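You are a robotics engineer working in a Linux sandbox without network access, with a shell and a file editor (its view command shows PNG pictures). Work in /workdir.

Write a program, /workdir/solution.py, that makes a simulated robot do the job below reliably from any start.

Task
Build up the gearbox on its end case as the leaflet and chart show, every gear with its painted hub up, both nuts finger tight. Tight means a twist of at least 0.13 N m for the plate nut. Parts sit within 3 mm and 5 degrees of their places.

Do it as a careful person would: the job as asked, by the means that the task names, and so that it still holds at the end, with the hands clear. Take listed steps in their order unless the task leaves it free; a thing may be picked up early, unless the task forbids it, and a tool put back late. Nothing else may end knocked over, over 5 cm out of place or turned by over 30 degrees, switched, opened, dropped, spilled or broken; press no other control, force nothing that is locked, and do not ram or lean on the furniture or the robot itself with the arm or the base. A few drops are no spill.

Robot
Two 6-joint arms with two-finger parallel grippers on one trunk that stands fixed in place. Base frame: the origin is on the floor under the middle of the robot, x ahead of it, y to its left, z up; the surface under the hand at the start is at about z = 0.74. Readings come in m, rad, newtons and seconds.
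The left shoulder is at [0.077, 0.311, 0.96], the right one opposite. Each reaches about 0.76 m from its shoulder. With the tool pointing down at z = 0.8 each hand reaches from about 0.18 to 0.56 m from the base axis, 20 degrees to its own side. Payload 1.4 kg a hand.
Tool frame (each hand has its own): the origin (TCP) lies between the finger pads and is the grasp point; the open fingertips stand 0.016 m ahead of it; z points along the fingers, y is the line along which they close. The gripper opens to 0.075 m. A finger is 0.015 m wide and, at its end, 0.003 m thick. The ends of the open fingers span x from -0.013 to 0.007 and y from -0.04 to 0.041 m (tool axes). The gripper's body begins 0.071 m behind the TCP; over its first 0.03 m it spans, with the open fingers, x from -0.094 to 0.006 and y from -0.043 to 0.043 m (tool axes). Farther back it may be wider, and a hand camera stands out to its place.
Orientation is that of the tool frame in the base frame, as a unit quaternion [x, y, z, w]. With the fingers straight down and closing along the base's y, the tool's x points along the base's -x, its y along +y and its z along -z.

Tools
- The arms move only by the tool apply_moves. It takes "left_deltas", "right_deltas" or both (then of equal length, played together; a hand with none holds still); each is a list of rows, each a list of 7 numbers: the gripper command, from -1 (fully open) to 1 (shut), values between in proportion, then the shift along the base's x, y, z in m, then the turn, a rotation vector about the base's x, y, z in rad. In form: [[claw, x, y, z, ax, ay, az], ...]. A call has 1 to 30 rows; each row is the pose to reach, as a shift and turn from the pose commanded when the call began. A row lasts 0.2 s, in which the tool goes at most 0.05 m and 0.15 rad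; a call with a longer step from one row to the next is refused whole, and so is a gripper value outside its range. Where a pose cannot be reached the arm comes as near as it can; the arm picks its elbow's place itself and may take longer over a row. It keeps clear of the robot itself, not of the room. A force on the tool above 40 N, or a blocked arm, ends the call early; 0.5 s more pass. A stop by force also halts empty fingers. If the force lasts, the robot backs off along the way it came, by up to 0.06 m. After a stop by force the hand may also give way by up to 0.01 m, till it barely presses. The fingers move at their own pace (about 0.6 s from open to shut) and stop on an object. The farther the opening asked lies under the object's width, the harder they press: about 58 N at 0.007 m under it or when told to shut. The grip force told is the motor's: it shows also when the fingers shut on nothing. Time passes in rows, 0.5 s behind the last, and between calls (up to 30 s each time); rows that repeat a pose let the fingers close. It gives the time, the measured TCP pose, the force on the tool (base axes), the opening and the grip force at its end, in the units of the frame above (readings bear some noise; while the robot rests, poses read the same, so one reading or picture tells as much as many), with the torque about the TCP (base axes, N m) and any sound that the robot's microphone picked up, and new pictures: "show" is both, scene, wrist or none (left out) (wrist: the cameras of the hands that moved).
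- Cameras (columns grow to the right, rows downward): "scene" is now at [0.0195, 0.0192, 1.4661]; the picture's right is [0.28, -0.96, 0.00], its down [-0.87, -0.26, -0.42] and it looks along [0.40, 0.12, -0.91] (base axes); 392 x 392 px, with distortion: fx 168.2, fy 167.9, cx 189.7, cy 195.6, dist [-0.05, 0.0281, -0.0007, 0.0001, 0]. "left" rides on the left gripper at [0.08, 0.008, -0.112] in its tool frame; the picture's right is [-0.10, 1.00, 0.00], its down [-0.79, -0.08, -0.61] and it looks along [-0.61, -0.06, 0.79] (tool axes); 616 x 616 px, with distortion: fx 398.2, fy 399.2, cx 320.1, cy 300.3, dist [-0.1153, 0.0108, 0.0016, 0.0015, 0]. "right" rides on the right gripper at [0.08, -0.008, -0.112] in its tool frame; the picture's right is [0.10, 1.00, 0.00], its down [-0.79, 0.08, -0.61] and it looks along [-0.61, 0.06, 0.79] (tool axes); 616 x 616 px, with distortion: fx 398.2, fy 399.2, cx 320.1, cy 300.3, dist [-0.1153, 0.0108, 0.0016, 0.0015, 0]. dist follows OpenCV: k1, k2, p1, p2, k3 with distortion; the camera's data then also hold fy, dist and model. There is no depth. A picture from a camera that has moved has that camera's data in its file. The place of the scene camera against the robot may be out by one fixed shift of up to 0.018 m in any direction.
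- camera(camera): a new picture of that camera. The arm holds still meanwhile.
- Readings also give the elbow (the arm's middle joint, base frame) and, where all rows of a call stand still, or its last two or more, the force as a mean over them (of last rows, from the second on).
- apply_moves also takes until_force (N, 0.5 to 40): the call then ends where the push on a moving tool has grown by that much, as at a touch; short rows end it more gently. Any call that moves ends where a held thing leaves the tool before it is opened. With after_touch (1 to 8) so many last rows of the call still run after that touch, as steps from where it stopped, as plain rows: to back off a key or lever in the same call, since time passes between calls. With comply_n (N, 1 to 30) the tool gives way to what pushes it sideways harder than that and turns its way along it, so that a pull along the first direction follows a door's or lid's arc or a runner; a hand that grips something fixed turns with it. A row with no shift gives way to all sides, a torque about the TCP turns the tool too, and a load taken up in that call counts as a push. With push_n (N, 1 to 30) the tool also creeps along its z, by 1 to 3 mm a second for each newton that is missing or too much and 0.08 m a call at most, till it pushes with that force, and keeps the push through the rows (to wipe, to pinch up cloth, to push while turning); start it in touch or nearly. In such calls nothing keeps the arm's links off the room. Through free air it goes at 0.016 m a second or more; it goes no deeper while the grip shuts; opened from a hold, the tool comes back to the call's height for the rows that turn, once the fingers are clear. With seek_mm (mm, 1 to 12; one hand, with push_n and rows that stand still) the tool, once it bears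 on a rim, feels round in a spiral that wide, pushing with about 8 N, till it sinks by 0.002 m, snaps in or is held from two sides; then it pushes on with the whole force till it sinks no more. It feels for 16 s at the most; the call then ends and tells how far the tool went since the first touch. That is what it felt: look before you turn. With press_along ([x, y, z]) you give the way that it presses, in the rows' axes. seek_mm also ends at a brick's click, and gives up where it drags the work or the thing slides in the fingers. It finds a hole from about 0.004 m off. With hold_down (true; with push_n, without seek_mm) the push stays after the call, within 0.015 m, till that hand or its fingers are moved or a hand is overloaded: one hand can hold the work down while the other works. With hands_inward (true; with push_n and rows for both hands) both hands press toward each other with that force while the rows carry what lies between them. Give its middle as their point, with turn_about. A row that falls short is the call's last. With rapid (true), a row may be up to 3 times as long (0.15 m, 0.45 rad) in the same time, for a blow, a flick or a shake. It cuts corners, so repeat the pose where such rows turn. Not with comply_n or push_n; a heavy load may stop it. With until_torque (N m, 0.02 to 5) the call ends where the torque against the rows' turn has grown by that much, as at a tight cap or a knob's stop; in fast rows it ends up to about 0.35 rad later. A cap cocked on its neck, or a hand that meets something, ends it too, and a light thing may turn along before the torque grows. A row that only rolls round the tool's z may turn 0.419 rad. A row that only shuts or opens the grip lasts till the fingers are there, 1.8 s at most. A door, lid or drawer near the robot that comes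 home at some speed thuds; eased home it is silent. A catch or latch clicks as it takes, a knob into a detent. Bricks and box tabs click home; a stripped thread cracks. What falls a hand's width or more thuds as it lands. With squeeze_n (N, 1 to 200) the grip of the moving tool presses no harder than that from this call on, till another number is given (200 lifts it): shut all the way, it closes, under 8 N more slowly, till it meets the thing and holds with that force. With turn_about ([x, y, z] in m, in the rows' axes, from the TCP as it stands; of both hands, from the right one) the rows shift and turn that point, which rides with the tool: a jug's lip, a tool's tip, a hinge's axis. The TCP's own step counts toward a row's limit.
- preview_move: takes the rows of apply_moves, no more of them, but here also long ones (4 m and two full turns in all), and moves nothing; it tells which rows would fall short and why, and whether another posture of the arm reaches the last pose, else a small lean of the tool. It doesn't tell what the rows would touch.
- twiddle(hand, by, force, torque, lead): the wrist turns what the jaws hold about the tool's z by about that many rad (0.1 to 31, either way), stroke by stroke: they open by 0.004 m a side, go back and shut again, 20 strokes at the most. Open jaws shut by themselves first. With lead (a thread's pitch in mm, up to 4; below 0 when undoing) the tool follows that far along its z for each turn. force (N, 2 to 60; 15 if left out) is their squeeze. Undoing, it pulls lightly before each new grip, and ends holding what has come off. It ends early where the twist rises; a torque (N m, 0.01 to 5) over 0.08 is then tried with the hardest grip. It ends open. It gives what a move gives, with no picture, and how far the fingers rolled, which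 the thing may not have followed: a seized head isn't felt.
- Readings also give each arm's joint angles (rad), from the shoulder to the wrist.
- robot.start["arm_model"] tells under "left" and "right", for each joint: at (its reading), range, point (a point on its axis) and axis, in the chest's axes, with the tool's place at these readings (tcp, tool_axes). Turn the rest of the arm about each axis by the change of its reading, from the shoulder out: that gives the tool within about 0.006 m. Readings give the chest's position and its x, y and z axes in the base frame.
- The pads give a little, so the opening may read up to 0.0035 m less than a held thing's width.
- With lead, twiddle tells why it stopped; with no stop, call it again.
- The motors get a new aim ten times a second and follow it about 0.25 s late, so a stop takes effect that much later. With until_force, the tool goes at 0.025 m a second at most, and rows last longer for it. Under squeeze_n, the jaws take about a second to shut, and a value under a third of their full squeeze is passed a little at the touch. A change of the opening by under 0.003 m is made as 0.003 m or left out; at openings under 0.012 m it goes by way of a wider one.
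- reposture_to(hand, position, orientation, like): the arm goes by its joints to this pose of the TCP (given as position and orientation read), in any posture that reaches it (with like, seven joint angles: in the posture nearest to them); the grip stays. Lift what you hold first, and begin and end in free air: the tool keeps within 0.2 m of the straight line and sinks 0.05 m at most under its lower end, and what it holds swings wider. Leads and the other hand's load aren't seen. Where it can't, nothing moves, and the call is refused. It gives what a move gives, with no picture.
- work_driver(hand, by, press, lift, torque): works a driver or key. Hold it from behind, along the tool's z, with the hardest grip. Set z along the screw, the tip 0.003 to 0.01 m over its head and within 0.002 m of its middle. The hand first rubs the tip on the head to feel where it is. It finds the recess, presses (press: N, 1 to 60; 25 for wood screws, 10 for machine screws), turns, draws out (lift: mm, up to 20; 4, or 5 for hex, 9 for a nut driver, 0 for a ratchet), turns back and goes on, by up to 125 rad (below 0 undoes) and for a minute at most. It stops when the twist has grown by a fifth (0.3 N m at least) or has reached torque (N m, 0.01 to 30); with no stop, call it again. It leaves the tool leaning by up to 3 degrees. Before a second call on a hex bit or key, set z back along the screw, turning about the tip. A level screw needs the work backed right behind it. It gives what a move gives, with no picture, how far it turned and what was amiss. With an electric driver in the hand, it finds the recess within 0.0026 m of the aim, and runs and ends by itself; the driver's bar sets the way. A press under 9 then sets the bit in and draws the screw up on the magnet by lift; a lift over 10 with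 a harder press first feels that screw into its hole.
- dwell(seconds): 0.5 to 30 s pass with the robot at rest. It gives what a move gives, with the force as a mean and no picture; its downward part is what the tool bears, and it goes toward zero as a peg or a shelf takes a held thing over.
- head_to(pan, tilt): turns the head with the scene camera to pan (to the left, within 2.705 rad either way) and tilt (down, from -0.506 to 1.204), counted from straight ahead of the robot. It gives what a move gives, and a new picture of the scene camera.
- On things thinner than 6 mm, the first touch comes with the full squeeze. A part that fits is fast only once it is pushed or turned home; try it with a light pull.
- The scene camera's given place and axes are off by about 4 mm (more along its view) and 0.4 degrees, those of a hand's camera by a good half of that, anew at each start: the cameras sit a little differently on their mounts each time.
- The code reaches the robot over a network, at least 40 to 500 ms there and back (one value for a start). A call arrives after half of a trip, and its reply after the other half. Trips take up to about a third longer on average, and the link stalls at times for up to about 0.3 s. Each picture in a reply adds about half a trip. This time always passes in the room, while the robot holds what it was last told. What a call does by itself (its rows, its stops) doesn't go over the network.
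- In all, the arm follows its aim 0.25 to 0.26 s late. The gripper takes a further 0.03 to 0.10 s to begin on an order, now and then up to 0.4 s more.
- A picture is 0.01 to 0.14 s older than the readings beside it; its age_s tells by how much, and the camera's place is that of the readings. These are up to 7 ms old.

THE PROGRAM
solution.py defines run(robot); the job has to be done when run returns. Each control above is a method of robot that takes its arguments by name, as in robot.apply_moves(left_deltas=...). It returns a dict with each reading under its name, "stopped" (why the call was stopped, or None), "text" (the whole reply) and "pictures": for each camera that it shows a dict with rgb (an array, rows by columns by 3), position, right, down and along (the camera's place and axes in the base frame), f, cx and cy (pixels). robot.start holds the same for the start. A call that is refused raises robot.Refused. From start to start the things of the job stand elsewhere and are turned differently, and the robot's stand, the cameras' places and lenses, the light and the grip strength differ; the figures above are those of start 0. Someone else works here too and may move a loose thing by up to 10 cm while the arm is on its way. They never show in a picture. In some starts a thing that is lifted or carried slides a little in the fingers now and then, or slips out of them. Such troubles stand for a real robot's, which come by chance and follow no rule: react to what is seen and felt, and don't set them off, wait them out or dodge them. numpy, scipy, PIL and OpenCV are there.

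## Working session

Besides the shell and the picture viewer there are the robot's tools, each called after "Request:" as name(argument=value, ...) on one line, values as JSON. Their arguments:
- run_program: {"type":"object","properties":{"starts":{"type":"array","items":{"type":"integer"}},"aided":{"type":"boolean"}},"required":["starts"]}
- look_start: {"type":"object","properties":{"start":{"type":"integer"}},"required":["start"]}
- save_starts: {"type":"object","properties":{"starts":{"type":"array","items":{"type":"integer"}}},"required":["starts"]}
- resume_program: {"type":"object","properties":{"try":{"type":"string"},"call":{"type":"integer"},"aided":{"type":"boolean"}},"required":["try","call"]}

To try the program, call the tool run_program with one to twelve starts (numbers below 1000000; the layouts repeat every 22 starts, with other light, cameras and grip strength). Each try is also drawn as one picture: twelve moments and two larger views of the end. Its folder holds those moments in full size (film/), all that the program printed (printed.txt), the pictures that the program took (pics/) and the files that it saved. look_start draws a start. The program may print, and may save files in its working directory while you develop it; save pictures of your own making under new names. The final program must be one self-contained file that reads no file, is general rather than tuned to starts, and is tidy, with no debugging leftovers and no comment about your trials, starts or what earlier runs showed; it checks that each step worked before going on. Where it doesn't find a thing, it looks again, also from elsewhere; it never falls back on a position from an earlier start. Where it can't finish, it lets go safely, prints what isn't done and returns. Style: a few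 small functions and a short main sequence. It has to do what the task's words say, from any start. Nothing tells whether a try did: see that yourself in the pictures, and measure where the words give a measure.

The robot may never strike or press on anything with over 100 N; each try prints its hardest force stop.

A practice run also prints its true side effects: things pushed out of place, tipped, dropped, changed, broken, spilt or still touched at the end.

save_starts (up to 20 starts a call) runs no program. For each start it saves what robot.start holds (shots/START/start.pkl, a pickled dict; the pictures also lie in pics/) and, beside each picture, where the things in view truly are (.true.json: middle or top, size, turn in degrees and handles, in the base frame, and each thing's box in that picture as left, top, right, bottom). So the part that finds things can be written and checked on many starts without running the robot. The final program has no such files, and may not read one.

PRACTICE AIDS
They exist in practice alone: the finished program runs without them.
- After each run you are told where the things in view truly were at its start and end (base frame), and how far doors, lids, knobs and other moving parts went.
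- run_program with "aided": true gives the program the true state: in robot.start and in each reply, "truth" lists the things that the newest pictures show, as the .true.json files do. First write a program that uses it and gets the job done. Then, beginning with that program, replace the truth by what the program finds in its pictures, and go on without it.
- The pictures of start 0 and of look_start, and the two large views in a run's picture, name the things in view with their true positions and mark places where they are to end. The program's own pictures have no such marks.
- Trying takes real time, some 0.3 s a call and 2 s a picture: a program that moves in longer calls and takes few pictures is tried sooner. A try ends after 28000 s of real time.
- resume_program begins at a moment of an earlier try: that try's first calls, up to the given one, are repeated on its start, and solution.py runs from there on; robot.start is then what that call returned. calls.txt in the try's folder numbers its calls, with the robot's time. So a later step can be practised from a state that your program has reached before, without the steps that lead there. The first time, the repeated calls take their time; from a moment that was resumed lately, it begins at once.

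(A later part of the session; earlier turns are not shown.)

```bash
cd /workdir && cat src/b_model.py src/c_view.py; cat dev/hook.py dev/e6.py dev/e7.py dev/mk.sh dev/rs.sh dev/lg.sh dev/lib.py
```

```text
def twists(points, axes, at):
    """Shift of the point `at` and turn, per radian about each axis."""
    return np.r_[np.cross(axes, at - points).T, axes.T]


class Model:
    """Where an arm's tool and camera truly are for given joint readings; learnt from the pictures."""

    ZERO, SAG, PLAY, BASE, PALM = (slice(a, a + 6) for a in range(0, 30, 6))
    DOUBT = np.r_[25, 10, 10, 50, 50, 50, 0.1, 1, 1, 6, 6, 0.1, 3, 1, 1, 2, 3, 2,
                  4, 4, 4, 12, 20, 0.1, 1, 1, 1, 4, 4, 4] * MM
    SCATTER = np.array([1.2, 0.7, 0.7, 1.5, 1.5, 1.8]) * MM

    def __init__(self, side, mount):
        self.side, self.mount, self.shoulder = side, mount, SHOULDER * [1, side, 1]
        self.values = np.zeros(30)
        self.doubt()

    def doubt(self):
        self.mean, self.weight, self.leftovers = np.zeros(30), np.diag(self.DOUBT ** -2.0), np.zeros((0, 12))

    def ends(self):
        """How the arm's foot and its palm sit, against the drawing."""
        foot = carried(shifted((self.shoulder, np.eye(3)), self.values[self.BASE]), (-self.shoulder, np.eye(3)))
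        return foot, shifted((np.zeros(3), np.eye(3)), self.values[self.PALM])

    def torques(self, q, load):
        tool, points, axes = linkage(self.side, q)
        masses = np.array([0, 1.4, 1.0, 0.4, 0.4, 0.7, load])
        centres = np.array([points[0], points[1:3].mean(0), points[2:4].mean(0), points[3], points[4],
                            points[4] + 0.07 * tool[1][:, 2], tool[0]])
        moments = [masses[j:] @ (centres[j:] - points[j]) for j in range(6)]
        return (axes * np.cross(moments, -9.8 * UP)).sum(1)

    def leftover(self, q):
        """What the model left unexplained in the latest pictures taken near this posture."""
        seen, extras = self.leftovers[:, :6], self.leftovers[:, 6:]
        near = 0.8 * np.exp(-np.sum((q - seen) ** 2, 1) / 0.25)
        return near * np.cumprod(1 - near) / (1 - near) @ extras

    def bend(self, q, play, load):
        v = self.values
        return v[self.ZERO] + v[self.SAG] * self.torques(q, load) + v[self.PLAY] * play

    def tool(self, q, play=0, load=0):
        foot, palm = self.ends()
        return carried(carried(foot, forward(self.side, q + self.bend(q, play, load) + self.leftover(q))), palm)

    def readings_for(self, pose, load=0):
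        """The joint readings at which the tool truly has this pose."""
        foot, palm = self.ends()
        true = inverse(self.side, carried(carried(inverted(foot), pose), inverted(palm)))
        q = true - self.values[self.ZERO]
        return true - self.bend(q, 0, load) - self.leftover(q)

    def camera(self, q, play, load, extra):
        """The camera's pose, and how it moves with each of the model's values."""
        foot, palm = self.ends()
        tool, points, axes = linkage(self.side, q + self.bend(q, play, load) + extra)
        tool, shifts = carried(carried(foot, tool), palm), np.eye(6)[:, :3]
        pose = carried(tool, self.mount)
        joints = twists(placed(foot, points), axes @ foot[1].T, pose[0])
        rigid = [np.c_[shifts @ R, twists(pivot, R.T, pose[0])] for pivot, R in ((self.shoulder, np.eye(3)), tool)]
        return pose, np.hstack([joints, joints * self.torques(q, load), joints * play] + rigid)


# ---------------------------------------------------------------- pictures

FINGER = np.array([[7, 0, 16], [7, 3, 16], [-4, 0, 16], [-4, 3, 16], [7, 0, -50], [7, 24, -50],
                   [-45, 0, -18], [-70, 0, -28], [-94, 0, -45], [-94, 22, -50]]) * MM
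FINGERTIP = np.array([[5.1, 0.5, 15.7], [5.1, 2.8, 15.7], [-4.4, 0.3, 15.7], [6.6, 10, -15], [-30, 2, -5]]) * MM
FULL_OPENING, PALM_ROW = 0.075, 415
BENCH_TINT = np.array([1.0, 0.84, 0.53], np.float32)


def fingers(points, opening):
    """Points of one finger (across, outward, along) on both fingers, in the tool's frame."""
    return [(points + [0, opening / 2, 0]) * [1, way, 1] for way in (-1, 1)]


class View:
    """A hand camera's picture with the camera's pose."""

    def __init__(self, picture, model, q, play, load, opening):
        self.rgb, self.model, self.state = picture["rgb"], model, (q, play, load)
        self.focal, self.centre = np.array([picture["f"], picture["fy"]]), np.array([picture["cx"], picture["cy"]])
        self.lens, self.extra = np.array(picture["dist"], float), model.leftover(q)
        self.update()
        self.clear = np.ones(self.rgb.shape[:2], np.uint8)
        for finger in fingers(FINGER, opening + (6 * MM if load else 0)):
            self.hide(placed(self.tool(), finger))
        self.clear[PALM_ROW:] = 0
        self.clear = cv2.erode(self.clear, np.ones((7, 7)), borderValue=0)
        self.white = self.find_white()

    def find_white(self):
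        """How bright each channel is, judged by the bench top; red and green may be burnt out on most of it."""
        pixels = spread(np.arange(0, self.rgb.shape[1], 4), np.arange(0, PALM_ROW, 4))
        x, y, _ = self.on_bench(self.rays(pixels)).T
        rgb = self.rgb[pixels[:, 1], pixels[:, 0]][(abs(x - 0.5) < 0.25) & (abs(y - 0.17) < 0.52)] + 1.0
        red, green, blue = rgb.T
        wood = rgb[(abs(green / red - 0.88) < 0.15) & (abs(blue / green - 0.64) < 0.12) & (red > 110)]
        if len(wood) < 120:
            return np.full(3, 215.0)
        dimmest = wood[wood[:, 0] <= max(250, np.percentile(wood[:, 0], 3))]
        return np.median(dimmest / dimmest[:, 2:], 0) * np.median(wood[:, 2]) / BENCH_TINT

    def update(self):
        self.pose, self.slopes = self.model.camera(*self.state, self.extra)

    def tool(self):
        return carried(self.pose, inverted(self.model.mount))

    def project(self, points):
        inner = (points - self.pose[0]) @ self.pose[1]
        x, y = np.clip(inner[:, :2] / np.maximum(inner[:, 2:], 1e-4), -1.3, 1.3).T
        (k1, k2, p1, p2), r2 = self.lens[:4], x * x + y * y
        scale = 1 + r2 * (k1 + k2 * r2) + 2 * p1 * y + 2 * p2 * x
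        return np.c_[x * scale + p2 * r2, y * scale + p1 * r2] * self.focal + self.centre

    def rays(self, pixels):
        """Lines of sight in the camera's frame."""
        flat = ((pixels - self.centre) / self.focal).reshape(-1, 1, 2)
        flat = cv2.undistortPointsIter(flat, np.eye(3), self.lens, None, None, (3, 30, 1e-8))
        return np.c_[flat[:, 0], np.ones(len(flat))]

    def on_bench(self, rays):
        way = rays @ self.pose[1].T
        return self.pose[0] + way * (self.pose[0][2] - BENCH) / np.maximum(-way[:, 2:], 1e-3)

    def sample(self, image, pixels):
        pixels = pixels.astype(np.float32)
        return cv2.remap(image, pixels[..., 0], pixels[..., 1], cv2.INTER_LINEAR)

    def hide(self, points):
        """Marks what lies behind a convex thing as not seen."""
        if ((points - self.pose[0]) @ self.pose[1][:, 2] > 0.02).all():
            cv2.fillConvexPoly(self.clear, cv2.convexHull(self.project(points).astype(np.int32)), 0)

    def sees(self, points):
        return self.sample(self.clear, self.project(points)[None])[0] > 0

    def colours(self):
        """The picture in even light; what is burnt out but not white is taken to be the bench top."""
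        colours = cv2.transform(np.float32(self.rgb), np.diag(1 / self.white))
        burnt = (self.rgb[..., 0] > 250) & (self.rgb[..., 2] < 220)
        wood = colours[burnt, 2:] * BENCH_TINT / BENCH_TINT[2]
        colours[burnt] = np.maximum(colours[burnt], wood * (self.rgb[burnt] > 250))
        return colours

    def contrasts(self, paint):
        """The picture in which to look for edges: those of paint show best without light and shade."""
        colours = cv2.transform(np.float32(self.rgb), np.diag(1 / self.white))
        return colours - colours.mean(2, keepdims=True) if paint else np.sqrt(colours)

    def footprint(self):
        """Corners of the box round the part of the bench that is seen well."""
        eye, last = self.pose[0], self.rgb.shape[1] - 1
        reach = self.on_bench(self.rays(spread(np.linspace(0, last, 9), np.linspace(0, PALM_ROW, 5))))[:, :2] - eye[:2]
        reach *= np.minimum(1, 2.1 * (eye[2] - BENCH) / length(reach))[:, None]
        return eye[:2] + reach.min(0), eye[:2] + reach.max(0)

    def from_above(self, corner, shape, cell, height=0.0):
        """The pixel under each cell of a level grid (rows along x, columns along y), worked out for every fourth."""
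        x, y = (corner[k] + cell * np.arange(-2.5, shape[k] + 6, 4) for k in (0, 1))
        pixels = self.project(spread(x, y, [BENCH + height])).reshape(len(x), len(y), 2).astype(np.float32)
        return cv2.resize(pixels, None, fx=4, fy=4)[4:4 + shape[0], 4:4 + shape[1]]


def fingertip_shift(views):
    """How far the open fingertips lie from where the camera's given place puts them, in the tool's axes."""
    view, half = views[0], 16
    dark = -np.percentile([v.rgb.mean(2) for v in views], 70, axis=0).astype(np.float32)
    tips, found = [], []
    for finger in fingers(FINGERTIP, FULL_OPENING):
        outline = view.project(placed(view.tool(), finger))
        drawn = np.zeros(np.array(dark.shape) * 4, np.float32)
        cv2.fillConvexPoly(drawn, cv2.convexHull(np.rint(outline * 4 + 1.5).astype(np.int32)), 1)
        drawn = cv2.GaussianBlur(cv2.resize(drawn, dark.shape[::-1], interpolation=cv2.INTER_AREA), (0, 0), 1.0)
        x, y = outline[0].astype(int)
        scores = cv2.matchTemplate(dark[y - 2 * half:y + 2 * half, x - 2 * half:x + 2 * half],
                                   drawn[y - half:y + half, x - half:x + half], cv2.TM_CCOEFF_NORMED)
        tips.append(finger[0])
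        found.append(outline[0] + peak(scores)[0][::-1] - half)
    seen, slopes = jacobian(lambda d: view.project(placed(view.tool(), tips + d)).ravel(), np.zeros(3))
    return np.linalg.lstsq(slopes, np.ravel(found) - seen, rcond=None)[0]


def woodiness(colours):
    """From 0 to 1: how much a colour is like the bench top's, in light or shade."""
    r, g, b = cv2.split(np.log(colours / BENCH_TINT + 0.02))
    return np.exp(-sum(np.square(off * off) for off in ((r - g) / 0.16, (g - b - 0.02) / 0.22, (g + 0.1) / 0.55)))


# ---------------------------------------------------------------- the map of the bench top's grain

class Grain:
    """The fine pattern of the bench top as one view shows it, on a level grid."""

    def __init__(self, view, cell):
        low, high = view.footprint()
        self.view, self.cell, self.first = view, cell, np.floor(low / cell).astype(int)
        pixels = view.from_above(self.first * cell, ((high - low) / cell).astype(int) + 2, cell)
        colours = view.sample(cv2.GaussianBlur(view.colours(), (0, 0), 0.7), pixels)
        bare = ((woodiness(colours) > 0.3) & (view.sample(view.clear, pixels) > 0)).astype(np.uint8)
        bare = cv2.morphologyEx(bare, cv2.MORPH_CLOSE, disc(2 * MM / cell))
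        self.bare = cv2.erode(bare, disc(8 * MM / cell), borderValue=0)
        grey = np.log((colours[..., 1] + colours[..., 2]) / 2 + 0.02) * self.bare
        fine, coarse = (cv2.GaussianBlur(grey, (0, 0), s) / (cv2.GaussianBlur(np.float32(self.bare), (0, 0), s) + 1e-4)
                        for s in (1.0, 6.0))
        pattern = (fine - coarse) * self.bare
        self.image = pattern / (0.02 + cv2.GaussianBlur(pattern * pattern, (0, 0), 4.0) / 0.02)

    def window(self, image, first, size):
        """A square of the grid, with zeros where it lies outside this view's part."""
        row, column = first - self.first
        shift = np.float32([[1, 0, -column], [0, 1, -row]])
        return cv2.warpAffine(image, shift, (size, size), flags=cv2.INTER_NEAREST)

    def rays(self, cells):
        return placed(inverted(self.view.pose), np.c_[cells * self.cell, np.full(len(cells), BENCH)])

    def match(self, other, within, size=40):
        """The places that both views show, as a list of none or one link."""
        reach, pairs = int(within / self.cell) + 1, []
        low = np.maximum(self.first, other.first - reach)
        high = np.minimum(self.first + self.bare.shape, other.first + other.bare.shape + reach) - size
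        for first in spread(*(np.arange(a, b, size * 2 // 3) for a, b in zip(low, high))):
            if self.window(self.bare, first, size).mean() < 0.5 or other.window(other.bare, first, size).mean() < 0.4:
                continue
            scores = cv2.matchTemplate(other.window(other.image, first - reach, size + 2 * reach),
                                       self.window(self.image, first, size), cv2.TM_CCORR_NORMED)
            at, score = peak(scores)
            if score > 0.45 and 0 < at.min() and at.max() < 2 * reach:
                pairs.append([first + (size - 1) / 2, first + (size - 1) / 2 + at - reach])
        if len(pairs) < 6:
            return []
        here, there = np.array(pairs).transpose(1, 0, 2)
        good = cv2.estimateAffine2D(here.copy(), there.copy(), ransacReprojThreshold=1.0 + reach / 20)[1].ravel() > 0
        return [(self.view, self.rays(here[good]), other.view, other.rays(there[good]))] if good.sum() >= 6 else []


def disc(radius):
    return cv2.getStructuringElement(cv2.MORPH_ELLIPSE, (2 * int(round(radius)) + 1,) * 2)


def peak(scores):
    """Row and column of the highest score, between cells, and that score."""
    at = np.array(np.unravel_index(np.argmax(scores), scores.shape))
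    top, fine = scores[tuple(at)], at.astype(float)
    for axis, step in enumerate(np.eye(2, dtype=int)):
        if 0 < at[axis] < scores.shape[axis] - 1:
            before, after = scores[tuple(at - step)], scores[tuple(at + step)]
            fine[axis] += (before - after) / (2 * (before - 2 * top + after) - 1e-9)
    return fine, top


def bench_spots(view, rays):
    """Where rays meet the bench, how that moves with the camera's shift and turn, and how far off it is."""
    spots = view.on_bench(rays)
    way = spots - view.pose[0]
    shift = np.eye(3)[:2] - way[:, :2, None] / way[:, 2, None, None] * UP
    return spots[:, :2], np.concatenate([shift, np.cross(way[:, None], shift)], 2), length(way)


def adjust(views, links, rounds, slack):
    """Fits the views' poses and their arms' models so that linked landmarks meet; other views stay put."""
    models = list({id(v.model): v.model for v in views}.values())
    owns = {id(m): np.arange(30) + 30 * k for k, m in enumerate(models)}
    owns.update({id(v): np.arange(6) + 30 * len(models) + 6 * k for k, v in enumerate(views)})
    prior = block_diag(*[m.weight for m in models], *[np.diag(Model.SCATTER ** -2.0)] * len(views))
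    x = np.concatenate([m.values for m in models] + [v.extra for v in views])
    mean = np.concatenate([m.mean for m in models] + [np.zeros(6)] * len(views))
    for k in range(rounds):
        H, g = prior.copy(), prior @ (x - mean)
        for a, rays_a, b, rays_b in links:
            (spots_a, slopes_a, far_a), (spots_b, slopes_b, far_b) = bench_spots(a, rays_a), bench_spots(b, rays_b)
            miss, sigma = spots_a - spots_b, np.hypot(far_a, far_b) / 500 + 0.3 * MM
            weight = 1 / np.hypot(sigma, length(miss) / max(1.0, slack * 0.5 ** k))
            D = np.concatenate([slopes_a, -slopes_b], 2)
            # Misses count in proportion to the cameras' height, or the whole map would shrink.
            D[:, :, [2, 8]] -= miss[:, :, None] / (a.pose[0][2] + b.pose[0][2] - 2 * BENCH)
            D = (D * weight[:, None, None]).reshape(-1, 12)
            chain = np.zeros((12, len(x)))
            for view, rows in ((a, chain[:6]), (b, chain[6:])):
                if id(view) in owns:
                    rows[:, owns[id(view.model)]], rows[:, owns[id(view)]] = view.slopes, view.slopes[:, :6]
            H += chain.T @ (D.T @ D) @ chain
            g += chain.T @ (D.T @ (miss * weight[:, None]).ravel())
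        x = x - np.linalg.solve(H, g)
        for model in models:
            model.values = x[owns[id(model)]]
        for view in views:
            view.extra = x[owns[id(view)]]
            view.update()
    doubt = np.linalg.inv(H)
    for model in models:
        model.mean, model.weight = model.values, np.linalg.inv(doubt[np.ix_(owns[id(model)], owns[id(model)])])
    for view in views:
        view.model.leftovers = np.vstack([np.r_[view.state[0], view.extra], view.model.leftovers])


def calibrate(views):
    """Learns both arms' true poses from views that overlap; gives the views' grain, to be the map."""
    models = list({id(v.model): v.model for v in views}.values())
    for model in models:
        model.mount = model.mount[0] - fingertip_shift([v for v in views if v.model is model]), model.mount[1]
    for cell, within in ((2.0, 60), (1.6, 12), (1.2, 4)):
        for view in views:
            view.update()
        pairs = combinations([Grain(view, cell * MM) for view in views], 2)
        links = [link for a, b in pairs for link in a.match(b, within * MM)]
        for model in models:
            model.doubt()
        adjust(views, links, 10, within)
    return [Grain(view, cell * MM) for view in views]


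def locate(view, grains):
    """Refines a new view's pose, and with it the arm's model, against the map."""
    grain, size = Grain(view, grains[0].cell), 400
    first = grain.first + np.array(grain.bare.shape) // 2 - size // 2
    own = grain.window(grain.bare, first, size)
    best = sorted(grains, key=lambda g: np.count_nonzero(g.window(g.bare, first, size) & own))[-5:]
    links = [link for other in best for link in grain.match(other, 6 * MM)]
    adjust([view], links, 6, 6)
    return sum(len(link[1]) for link in links)




# ======== development harness
import pickle, os, time, sys, io, traceback
np.set_printoptions(precision=1, suppress=True, linewidth=200)
class _P(pickle.Pickler):
    def persistent_id(s, o):
        if o is _R[0]: return ('robot',)
        if isinstance(o, type) and globals().get(o.__name__) is o and o.__module__ == __name__: return ('cls', o.__name__)
        if isinstance(o, Kind): return ('kind', o.name)
        if o is _G[0]: return ('grains', _G[1])
class _U(pickle.Unpickler):
    def persistent_load(s, p):
        if p[0] == 'robot': return _R[0]
        if p[0] == 'grains':
            if _G[1] != p[1]:
                _G[1] = p[1]; _G[0] = [Grain(v, 1.2e-3) for v in undump(p[1])]
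            return _G[0]
        if p[0] == 'cls': return globals()[p[1]]
        return next(k for k in globals().values() if isinstance(k, Kind) and k.name == p[1])
_R = [object()]; _G = [object(), None]
def keep_map(bench):
    f = os.path.abspath('map.pkl'); dump([g.view for g in bench.grains], f); _G[:] = bench.grains, f
def dump(o, f):
    with open(f, 'wb') as h: _P(h).dump(o)
def undump(f): return _U(open(f, 'rb')).load()
class Spy:
    def __init__(s, robot): s.r = robot; s.start = robot.start; s.Refused = robot.Refused; s.n = 0; s.log = open('log.txt', 'a'); s.truth = None; s.t = robot.start['t']
    def __getattr__(s, name):
        def call(**k):
            o = getattr(s.r, name)(**k); s.n += 1; s.t = o.get('t', s.t)
            extra = [l for l in o['text'].split('\n') if not l.startswith(('left_', 'right_', 'chest', 'head', 't:')) and 'joints allow' not in l]
            print(s.n, o.get('t'), name, {a: (len(b) if isinstance(b, list) and 'deltas' in a else b) for a, b in k.items()}, o.get('stopped'), extra, file=s.log, flush=True)
            if (o.get('stopped') or extra) and 'torque grew' not in str(o.get('stopped')): print('  !', s.n, (o.get('stopped') or str(extra))[:90])
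            if o.get('truth'): s.truth = o['truth']
            return o
        return call
def note(*a):
    if not str(a[0]).startswith('  ') or VERBOSE: print(*a)
    if hasattr(_R[0], 'log'): print('#', *a, file=_R[0].log, flush=True)
VERBOSE = False; DROOP = False
def keep(tag, *o): dump(o, f'k{_R[0].n:03d}_{tag}.pkl')
def run(robot):
    robot=_R[0]=Spy(robot)
    if 'STATE' in globals():
        arms,bench=undump(STATE); bench.__dict__.setdefault('duds',[])
    else:
        arms=[Arm(robot,h) for h in LOOKS]
        bench=survey(arms); keep_map(bench)
    try:
        for kind,post in ORDER[len(bench.built):globals().get('UPTO',20)]:
            keep('state',arms,bench)
            fit(arms,bench,kind,post)
    except Stuck as e: note('STUCK',e)
    except Exception: note(traceback.format_exc())
    keep('state',arms,bench)
    withdraw(arms,bench)
    print('built',len(bench.built),'t',_R[0].t)
def run(robot):
    robot=_R[0]=Spy(robot)
    arms,bench=undump(STATE); arm=arms[0]; arm.read(robot.start); arm.held=None; arm.gap=33*MM; arm.aim=arm.q
    arm.reposture(arm.aim_for(arm.tool()))
    inner=in_hand(NUT,lean_of(in_hand(NUT,np.radians(20)))); P=carried(arm.tool(),inner); yaw=bearing_of(P[1][:,0])
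    at=lambda deg: holding(inner,P[0],yaw-np.radians(deg))
    def nut():
        c=[t for t in (robot.truth or []) if 'nut' in t['name']]
        if not c: return None
        t=min(c,key=lambda t:length(np.array(t['centre'])-P[0])); return t['yaw'],t['centre'][2]
    def go(a,b,look=True,**k):
        arm.follow([at(d) for d in np.linspace(a,b,max(2,int(abs(b-a)/3)+1))],look=look,**k)
        r=arm.reply; y=-np.degrees(turn_between(arm.tool()[1],at(0)[1])[2])
        print('to %d hand %.1f w %.1f tz %.2f'%(b,y,arm.opening*1e3,r['left_ft_torque'][2]),nut() if look else '',(r['stopped'] or '')[:50],r.get('sound') or '')
    arm.grip(0,squeeze_n=200)
    go(0,-20); go(-20,-40); go(-40,-30); go(-30,-20); go(-20,-10)
    for d in range(-10,24,2): go(d,d+2)
    for d in range(24,-12,-3): go(d,d-3)
    print('soft'); arm.grip(33*MM); arm.grip(0,squeeze_n=25)
    for d in range(-12,42,3): go(d,d+3)
#!/bin/bash
# mk.sh experiment.py
cd /workdir; cat src/*.py dev/hook.py "$@" > solution.py; python -c "import ast;ast.parse(open('solution.py').read())"
#!/bin/bash
# rs.sh state.pkl upto [experiment]
cd /workdir; echo "STATE='/workdir/$1'; UPTO=$2" > /tmp/st.py; dev/mk.sh /tmp/st.py ${3:-dev/e6.py}
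#!/bin/bash
# lg.sh run : notes only
grep -v "None \[\]$" /workdir/runs/$1/log.txt | grep -v "#    found" | sed 's/\] [a-zA-Z ]* \[[-0-9., e]*\]$/]/' | cut -c1-${2:-170}
import glob,sys,os,pickle,time
_src=''.join(open(f).read() for f in sorted(glob.glob('/workdir/src/*.py'))+['/workdir/dev/hook.py'])
open('/workdir/dev/built.py','w').write(_src)
sys.path.insert(0,'/workdir/dev')
from built import *
np.set_printoptions(precision=2,suppress=True,linewidth=200)
def nominal(h,s=0):
    st=pickle.load(open(f'/workdir/shots/{s}/start.pkl','rb')); p=st['pictures'][h]
    tool=(np.array(st[h+'_position']),Rotation.from_quat(st[h+'_orientation']).as_matrix())
    return carried(inverted(tool),(np.array(p['position']),Rotation.from_matrix(np.array([p['right'],p['down'],p['along']]).T).as_matrix()))
def oldviews(run):
    L=[e for e in pickle.load(open(run+'/log.pkl','rb')) if e['h'] in e['pics']]
    M={h:Model(sd,nominal(h)) for h,sd in(('left',1),('right',-1))}; V=[]
    for e in L:
        h=e['h']; q=np.delete(e['o'][h+'_joint angles'],2)
        v=View(e['pics'][h],M[h],q,np.clip((q-e['qc'])/.008,-1,1),0,e['o'][h+'_gripper_width']); v.truth=e.get('truth'); v.h=h; V.append(v)
    return M,V
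```

```bash
cd /workdir && for s in 22 23 24 30 31 25 26; do echo "== $s"; dev/lg.sh 035_start$s 150 | grep -v "stops so far" | awk '/> plate/{f=1} f{print} /> nut/{if(f)exit}' | grep -v "poise\|loc \|landed" | tail -9; done; ls runs/035_start23 | head -5; ls runs/035_start23/*after* | tail -2; cat dev/ov.py
```

```text
== 22
#    see 0.69 [ 1.1 -1.1 -0.6  0.  -0.   9.2]
#    down [-1.7 -1.6 -1.1 -0.9  8.6 -1.8] width 13.8 [-3.6, 0.9, 1.2]
#    held 0.67 [-0.2 -0.3 -0.1 -1.  -2.1 -0.4]
#    case 0.60 [-0.1  0.   0.1  0.5  0.7  0. ]
#    at [-1.   0.6 -7.7  6.6 27.4  3.4]
#    on [ -1.1  -1.  -11.8   0.3   4.9  -0.4] [2.1, -1.7, -1.5]
#    low [-1.5 -0.5  1.2  1.   5.8 -1.3] [-1.4, -0.2, 2.5]
#    seat 0.54 [-0.8 -0.6  7.  -0.   0.   0. ]
#   > nut left True cost 1.0 [ 20.  -47.9] [395.3  14.8]
== 23
#    see 0.92 [ 0.4  0.4  0.2 -0.  -0.  -1.5]
#    down [-0.6  0.5 -0.5  3.   7.8  4.7] width 13.8 [-5.7, 5.5, 0.4]
#    held 0.74 [ 0.1 -0.2  0.6 -8.1 -6.7 -6. ]
#    case 0.59 [-0.4  0.5  0.3  1.   0.2 -0.2]
#    at [-0.9 -0.7 -8.1  2.6 18.   7.5]
#    on [-0.9 -0.7 -8.1  2.6 18.   7.5] [-3.2, 2.9, -3.6]
#    low [-1.4 -0.   1.7 -1.2  4.7  6.1] [2.9, -1.6, 1.5]
#    seat 0.52 [ -0.7  -0.3   4.4 -40.    0.    0. ]
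#   > nut left True cost 1.3 [ 30.  -51.6] [ 426.2 -162.8]
== 24
#    see 0.88 [-0.4 -0.2 -0.4 -0.  -0.  16.1]
#    down [-2.7 -0.7 -2.2  6.2 10.6 -2.3] width 13.8 [-4.1, 5.2, 0.7]
#    held 0.68 [-0.6 -0.3  1.   2.6  2.5 -1. ]
#    case 0.67 [-0.2  1.4 -0.8 -0.2  0.4  0.7]
#    at [ -0.7  -1.5 -11.8   3.4  24.9   6.6]
#    on [ -0.7  -1.5 -11.8   3.4  24.9   6.6] [-4.1, 1.9, -2.8]
#    low [-0.7 -0.8  2.9 -5.7  2.4  0.2] [3.4, -3.8, 1.7]
#    seat 0.57 [ -0.4  -1.    7.  -60.    0.   -0. ]
#   > nut right False cost 0.1 [30.  12.9] [ 636.2 -168.2]
== 30
#    held 0.72 [-0.1 -0.4  0.6 -2.7 -1.  -1.3]
#    case 0.69 [ 0.1 -0.7  0.6 -1.2 -0.1 -0.4]
#    at [-0.7  0.9 -4.9 -5.5 13.4 -0.8]
#    on [ -1.   -0.3 -13.   -0.6   4.3  -3.2] [-1.1, -1.5, -3.7]
#    low [-0.4 -1.1  1.5 -1.5  4.2 -3.1] [4.2, 4.2, 2.4]
#    seat 0.63 [  0.1   0.3   5.7 -60.    0.   -0. ]
#    low [ -1.7  -3.3   4.5 -15.3   1.   -0.2] [2.6, 2.5, 9.3]
#    seat 0.51 [ -1.    0.6   2.9 -40.   -0.    0. ]
#   > nut right False cost 0.1 [ 20.  -19.2] [ 386.7 -413.6]
== 31
#    at [ 0.9 -2.7  0.1 -3.9  2.3 -5.6]
#    on [  2.3  -1.9   0.3  -9.5 -18.9  -6.2] [2.8, -1.7, 3.1]
#    held 0.73 [  0.1   0.1  -0.1 -14.8  18.9   3.1]
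#    case 0.68 [-2.6  0.1  0.5  2.9 -0.4 -0.3]
#    at [ 0.4 -0.1 -5.6  2.4 11.7  1.8]
#    on [  0.3   1.4 -12.    3.9   6.6   0.7] [5.0, -2.8, -0.7]
#    low [-0.7  0.9  2.2  1.8  1.3 -2.3] [3.1, -1.7, 1.9]
#    seat 0.48 [ 0.4 -0.4  7.6 20.   0.   0. ]
#   > nut right False cost 0.0 [ 25.  -18.6] [ 484.8 -443.3]
== 25
#    see 0.73 [ 0.3 -0.3 -0.4  0.  -0.   1.6]
#    down [-0.6  0.1 -0.5 -3.1  9.1  5.7] width 13.9 [-1.9, 3.3, 1.4]
#    held 0.70 [-0.4 -0.1  0.4 -1.8 -2.1 -3.6]
#    case 0.60 [-0.6  1.  -0.4  0.7  1.2 -0.7]
#    at [-1.1 -1.6 -8.  -0.2 16.7  0.3]
#    on [ -1.9  -0.8 -13.    0.9  10.3  -3.1] [3.2, -0.5, -2.2]
#    low [-1.5  0.8  0.3 -2.7  5.3  0.3] [2.8, -1.3, 1.1]
#    seat 0.67 [-1.2 -1.2  0.3 -0.   0.   0. ]
#   > nut left True cost 1.2 [ 25.  -48.3] [ 439.7 -125.4]
== 26
#    see 0.64 [ 1.3  1.1 -0.1 -0.  -0.  -0.1]
#    down [ 0.  -0.6  2.  -0.2  4.5  5.1] width 13.9 [-2.0, 2.9, 2.0]
#    held 0.66 [-0.2 -0.2  0.2 -7.4 -4.4 -1.8]
#    case 0.64 [-0.9 -0.6  1.2  0.5  0.3 -0.8]
#    at [-0.8 -0.2 -8.7  1.1 23.9  2.2]
#    on [-0.8 -0.2 -8.7  1.1 23.9  2.2] [-4.0, 1.6, -2.8]
#    low [-1.7  0.8  1.  -1.9  4.9  3.9] [2.4, -1.5, -0.4]
#    seat 0.67 [-0.8  0.5 -0.5 -0.  -0.   0. ]
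#   > nut left True cost 1.0 [ 20.  -62.7] [ 273.2 -112.2]
calls.txt
film
film.png
k018_state.pkl
k019_see.pkl
runs/035_start23/k327_after.pkl
runs/035_start23/k355_after.pkl
import sys; sys.path.insert(0,'/workdir/dev')
from lib import *
def crop(view,centre,sets,half=70,sc=4,label='',gamma=.7):
    c=np.clip(view.project(centre[None])[0].astype(int),half,616-half); x0,y0=c-half
    im=cv2.resize(view.rgb[y0:y0+2*half,x0:x0+2*half],None,fx=sc,fy=sc,interpolation=cv2.INTER_CUBIC)
    im=np.ascontiguousarray((255*(im[...,::-1]/255.)**gamma).astype(np.uint8))
    for pts,col in sets:
        for p in view.project(pts): cv2.circle(im,tuple(np.rint((p-(x0,y0)+.5)*sc-.5).astype(int).tolist()),1,col,-1)
    im=np.ascontiguousarray(im[::-1,::-1]); cv2.putText(im,label,(3,14),0,.5,(0,0,255),1); return im
def sheet(ims,cols,out='/workdir/pics/m.png'):
    ims=list(ims)
    while len(ims)%cols: ims.append(ims[0]*0)
    cv2.imwrite(out,np.vstack([np.hstack(ims[i:i+cols]) for i in range(0,len(ims),cols)]))
def outl(view,kind,pose): return placed(pose,part_outline(kind,placed(inverted(pose),view.pose[0]))[:,:3])
def caseo(view,case): return placed(case,case_outline(placed(inverted(case),view.pose[0]))[:,:3])
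def show(f,**k):
    o=undump(f); v=o[0]; lab=f.split('/')[-2][4:]+f.split('/')[-1][:-4]
    if '_see' in f or '_grip' in f: return crop(v,o[1].pose[0]+UP*.01,[(outl(v,o[1].kind,o[1].pose),(255,0,255))],label=lab,**k)
    if '_over' in f:
        P=carried(v.tool(),o[1].pose); return crop(v,P[0],[(outl(v,o[1].kind,P),(255,0,255)),(caseo(v,o[2]),(0,255,0))],label=lab,**k)
    if '_after' in f: return crop(v,o[1][-1].pose[0]+UP*.01,[(outl(v,o[1][-1].kind,o[1][-1].pose),(255,0,255)),(caseo(v,o[2]),(0,255,0))],label=lab,**k)
if __name__=='__main__':
    cols,half,sc=map(int,sys.argv[1:4])
    sheet([show(f,half=half,sc=sc) for f in sys.argv[4:]],cols)
```

```bash
cd /workdir && python dev/ov.py 3 300 1 $(for s in 22 23 24 30 31 25; do ls runs/035_start$s/*after* | tail -1; done) && for s in 22 23 24 30 31; do ls runs/035_start$s/*after* | tail -2 | tr '\n' ' '; ls runs/035_start$s/*state* | tail -4| tr '\n' ' '; echo; done
```

```text
runs/035_start22/k276_after.pkl runs/035_start22/k293_after.pkl runs/035_start22/k277_state.pkl runs/035_start22/k294_state.pkl runs/035_start22/k369_state.pkl runs/035_start22/k499_state.pkl 
runs/035_start23/k327_after.pkl runs/035_start23/k355_after.pkl runs/035_start23/k328_state.pkl runs/035_start23/k356_state.pkl runs/035_start23/k443_state.pkl runs/035_start23/k763_state.pkl 
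runs/035_start24/k351_after.pkl runs/035_start24/k370_after.pkl runs/035_start24/k352_state.pkl runs/035_start24/k371_state.pkl runs/035_start24/k481_state.pkl runs/035_start24/k602_state.pkl 
runs/035_start30/k316_after.pkl runs/035_start30/k321_after.pkl runs/035_start30/k293_state.pkl runs/035_start30/k322_state.pkl runs/035_start30/k417_state.pkl runs/035_start30/k522_state.pkl 
runs/035_start31/k324_after.pkl runs/035_start31/k359_after.pkl runs/035_start31/k325_state.pkl runs/035_start31/k360_state.pkl runs/035_start31/k464_state.pkl runs/035_start31/k581_state.pkl 
```

View /workdir/pics/m.png

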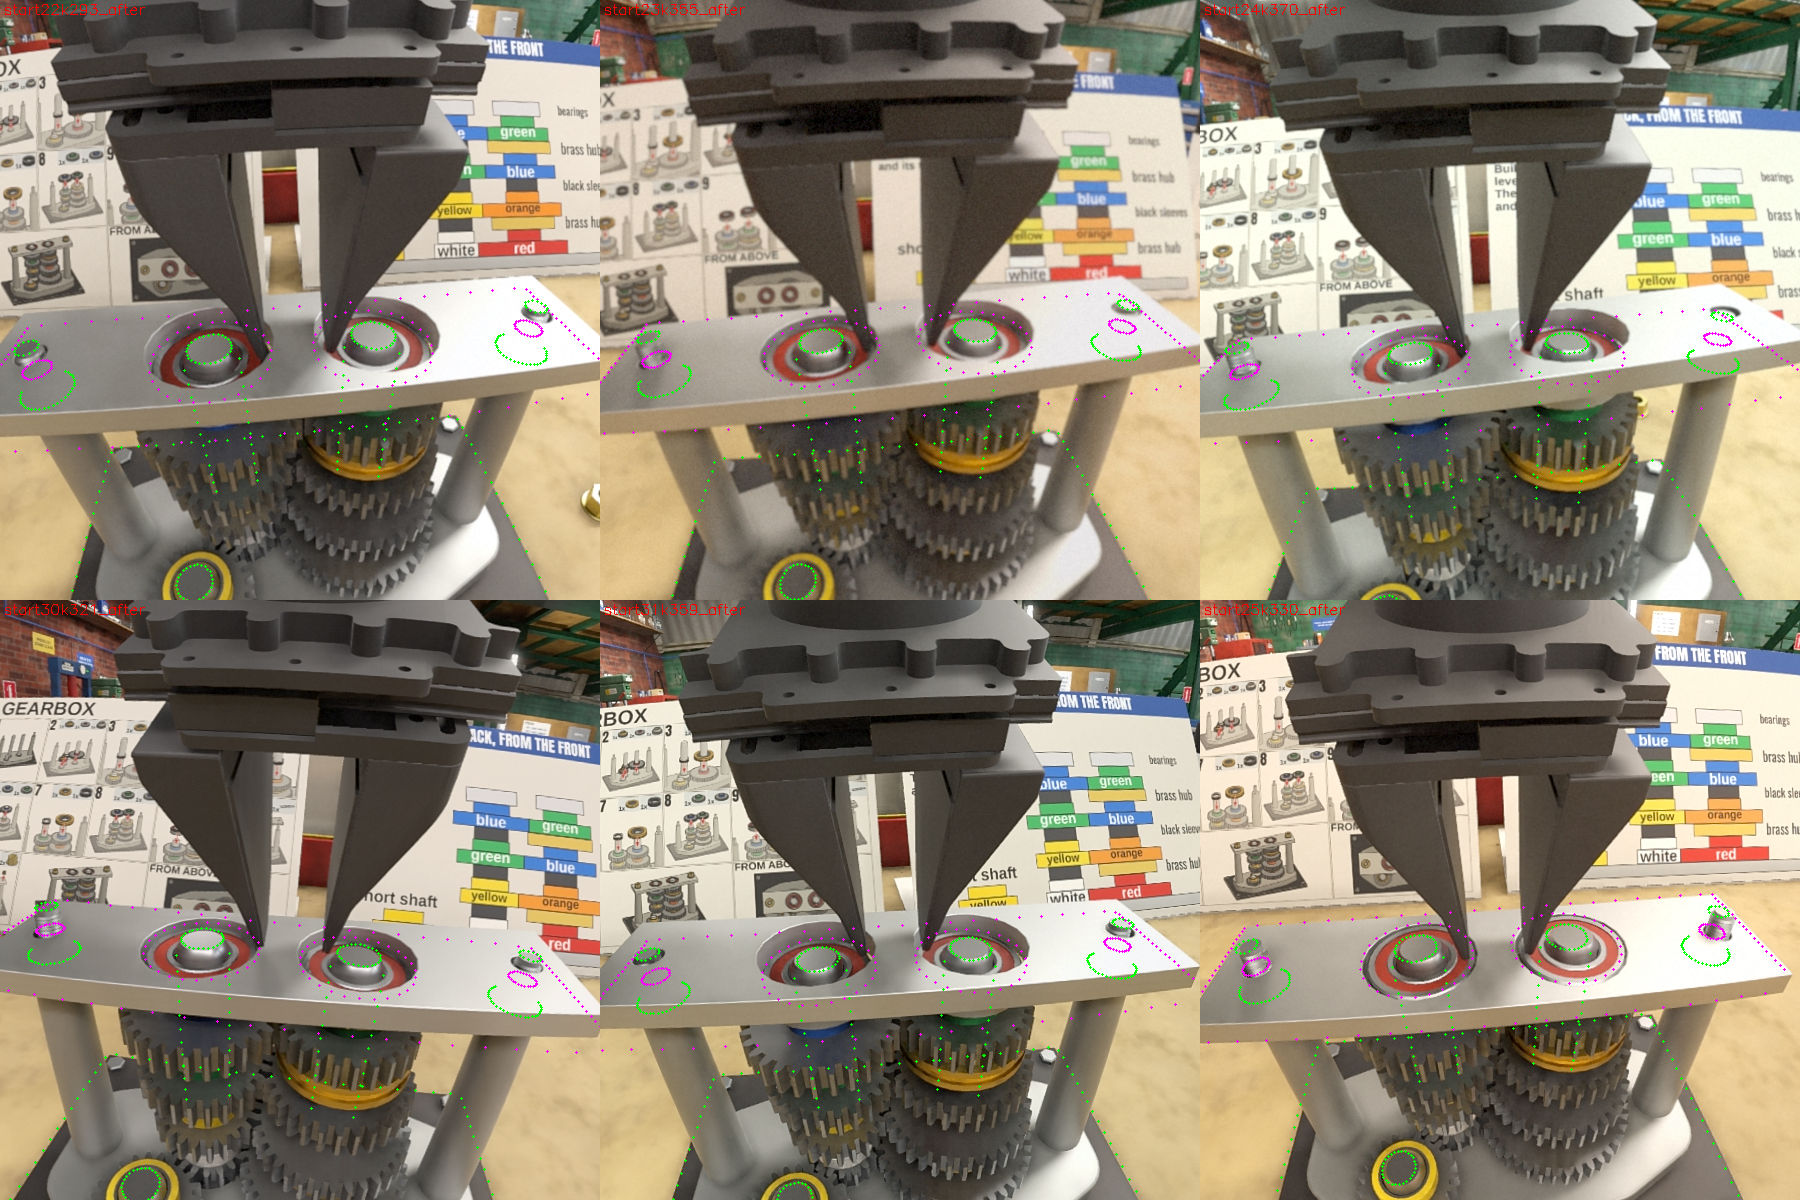

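```bash
cd /workdir && for s in 22 23 24 25 26 27 28 30 31 33; do echo "== $s $(grep -c -i 'force' <(cut -d'}' -f2 runs/035_start$s/log.txt | grep -v '^ None'))"; done; grep -v "#    found" runs/035_start24/log.txt | sed 's/\[.Force stops so far.*//; s/\[.*stops so far.*//' | awk '$1>=500 && $1<=560 || (/^#/ && f) {print; f=1} $1>560 && $1!="#"{exit}' | cut -c1-150 | grep -v "None $" | tail -50; cat dev/t37.py
```

```text
== 22 0
== 23 0
== 24 9
== 25 0
== 26 0
== 27 0
== 28 0
== 30 0
== 31 0
== 33 0
#    loc 264 [-0.3  0.1 -0.3  0.4  1.8  0.8]
#   > nut right True cost 1.6 [35.  21.3] [635.5 -75.3]
507 1396.9 apply_moves {'left_deltas': 16, 'show': 'none'} None []
508 1398.0 apply_moves {'right_deltas': 2, 'show': 'none'} None []
509 1398.8 reposture_to {'hand': 'right', 'position': [0.2730972305068727, -0.33597986345755965, 1.004399005740738], 'like': [-0.15185980084073647, -0
510 1403.4 apply_moves {'right_deltas': 19, 'show': 'wrist'} None []
#    loc 0 [ 0.  -0.   0.   0.  -0.  -0.1]
#    see 0.85 [ 8.4 -2.1  0.6 -0.  -0.  36.2]
511 1406.3 apply_moves {'right_deltas': 6, 'show': 'none'} None []
512 1408.8 apply_moves {'right_deltas': 9, 'show': 'none'} None []
#    poise [ 0.7 -1.6 13.4] [ 4.2 -0.7  2.  -6.3 -0.6  3.2]
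513 1410.7 apply_moves {'right_deltas': 6, 'show': 'none'} None []
#    landed [ 1.3 -0.4  1.3  6.1 -1.6 -1.5]
514 1412.2 apply_moves {'right_deltas': 3, 'show': 'none', 'squeeze_n': 200} None []
#    down [ 1.2 -0.2  1.3  6.8 -1.3 -1. ] width 17.7 [-6.7, -2.7, 1.5]
515 1416.8 apply_moves {'right_deltas': 19, 'show': 'none'} None []
516 1419.3 apply_moves {'right_deltas': 9, 'show': 'wrist'} None []
#    held 0.35 [-1.1  0.2 -0.3 -6.5 -1.2  4.3]
#    case 0.46 [ 0.5  1.2 -1.1 -0.4  2.6  0.3]
517 1422.5 apply_moves {'right_deltas': 9, 'show': 'none'} None []
#    poise [ 1.3  0.3 10.4] [ 4.9  0.   5.  -5.9 -3.   3.2]
518 1425.0 apply_moves {'right_deltas': 9, 'show': 'none'} None []
#    poise [ 0.5 -1.2  7.7] [ 5.5 -0.4  6.1 -7.4 -3.5  4.2]
519 1427.5 apply_moves {'right_deltas': 9, 'show': 'none'} None []
#    poise [0.7 0.3 8.5] [ 5.2  0.3  5.7 -6.1 -4.6  4.5]
520 1429.4 apply_moves {'right_deltas': 6, 'show': 'none'} None []
521 1435.9 apply_moves {'right_deltas': 29, 'show': 'none'} None []
522 1437.8 apply_moves {'right_deltas': 6, 'show': 'none'} None []
#    pull 1.5
523 1439.3 apply_moves {'right_deltas': 4, 'show': 'none'} None []
524 1440.8 apply_moves {'right_deltas': 3, 'show': 'none'} None []
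525 1445.1 apply_moves {'right_deltas': 18, 'show': 'none'} None []
526 1447.0 apply_moves {'right_deltas': 3, 'show': 'none', 'squeeze_n': 30} None []
#    stroke 161.5 width 18.3 [-2.4  3.   0.8  3.8  1.6  2.9]
527 1452.3 apply_moves {'right_deltas': 18, 'show': 'none', 'until_torque': 0.2} stopped in row 18 (right hand): the force on the tool passed its limi
529 1455.2 reposture_to {'hand': 'right', 'position': 
#    stroke 161.0 width 16.2 [-2.5  2.4 -0.6  1.   1.5  3.5]
#    stroke 160.5 width 16.2 [-2.   3.1  1.   3.   1.4  4.4]
536 1478.7 apply_moves {'right_deltas': 18, 'show': 'none', 'until_torque': 0.2} stopped in row 18 (right hand): the force on the tool passed its limi
538 1481.1 reposture_to {'hand': 'right', 'position': 
#    stroke 160.0 width 16.2 [-2.5  2.7  0.4  0.4  4.7  5.9]
#    stroke 159.5 width 16.2 [-3.   4.4  1.5  1.2  3.   9.4]
#    stroke 159.0 width 16.2 [-2.6  4.2  1.3  1.8 -0.3  6.8]
549 1517.1 apply_moves {'right_deltas': 18, 'show': 'none', 'until_torque': 0.2} stopped in row 18 (right hand): the force on the tool passed its limi
551 1519.5 reposture_to {'hand': 'right', 'position': 
#    stroke 158.5 width 16.2 [-2.4  4.8  1.3  3.7 -0.2  9.8]
554 1530.4 apply_moves {'right_deltas': 18, 'show': 'none', 'until_torque': 0.2} stopped in row 18 (right hand): the force on the tool passed its limi
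556 1532.8 reposture_to {'hand': 'right', 'position': 
#    stroke 158.0 width 16.2 [-2.   3.1  0.5  2.5  4.4  4.6]
559 1543.9 apply_moves {'right_deltas': 18, 'show': 'none', 'until_torque': 0.2} stopped in row 18 (right hand): the force on the tool passed its limi
import sys; sys.path.insert(0,'/workdir/dev')
from lib import *
for r in sys.argv[1:]:
    arms,bench=undump(f'/workdir/dev/st/{r}.pkl'); bench.built=[]; bench.parts=[]; out=[]
    for k,(kind,post) in enumerate(ORDER):
        if k in (0,1,2,3,15,17,18,19):
            site=post_site(bench,kind,post); o=[]
            for g in sorted(put_grips(arms,bench,kind,post),key=lambda g:(g.arm.side,lean_of(g.inner))):
                Q=np.array([g.arm.model.readings_for(raised(holding(g.inner,site.place,g.yaw+by),h)) for by in (-site.swing,0,site.swing) for h in (0,site.rise)])
                o.append('%s%.0f:%.2f'%(g.arm.hand[0],np.degrees(lean_of(g.inner)),Q[:,2].min()))
            if min(float(x.split(':')[1]) for x in o)<.85: out.append('%d '%k+' '.join(o))
        bench.add(kind,post)
    print(r,bench.case[0][:2],' | '.join(out),flush=True)
```

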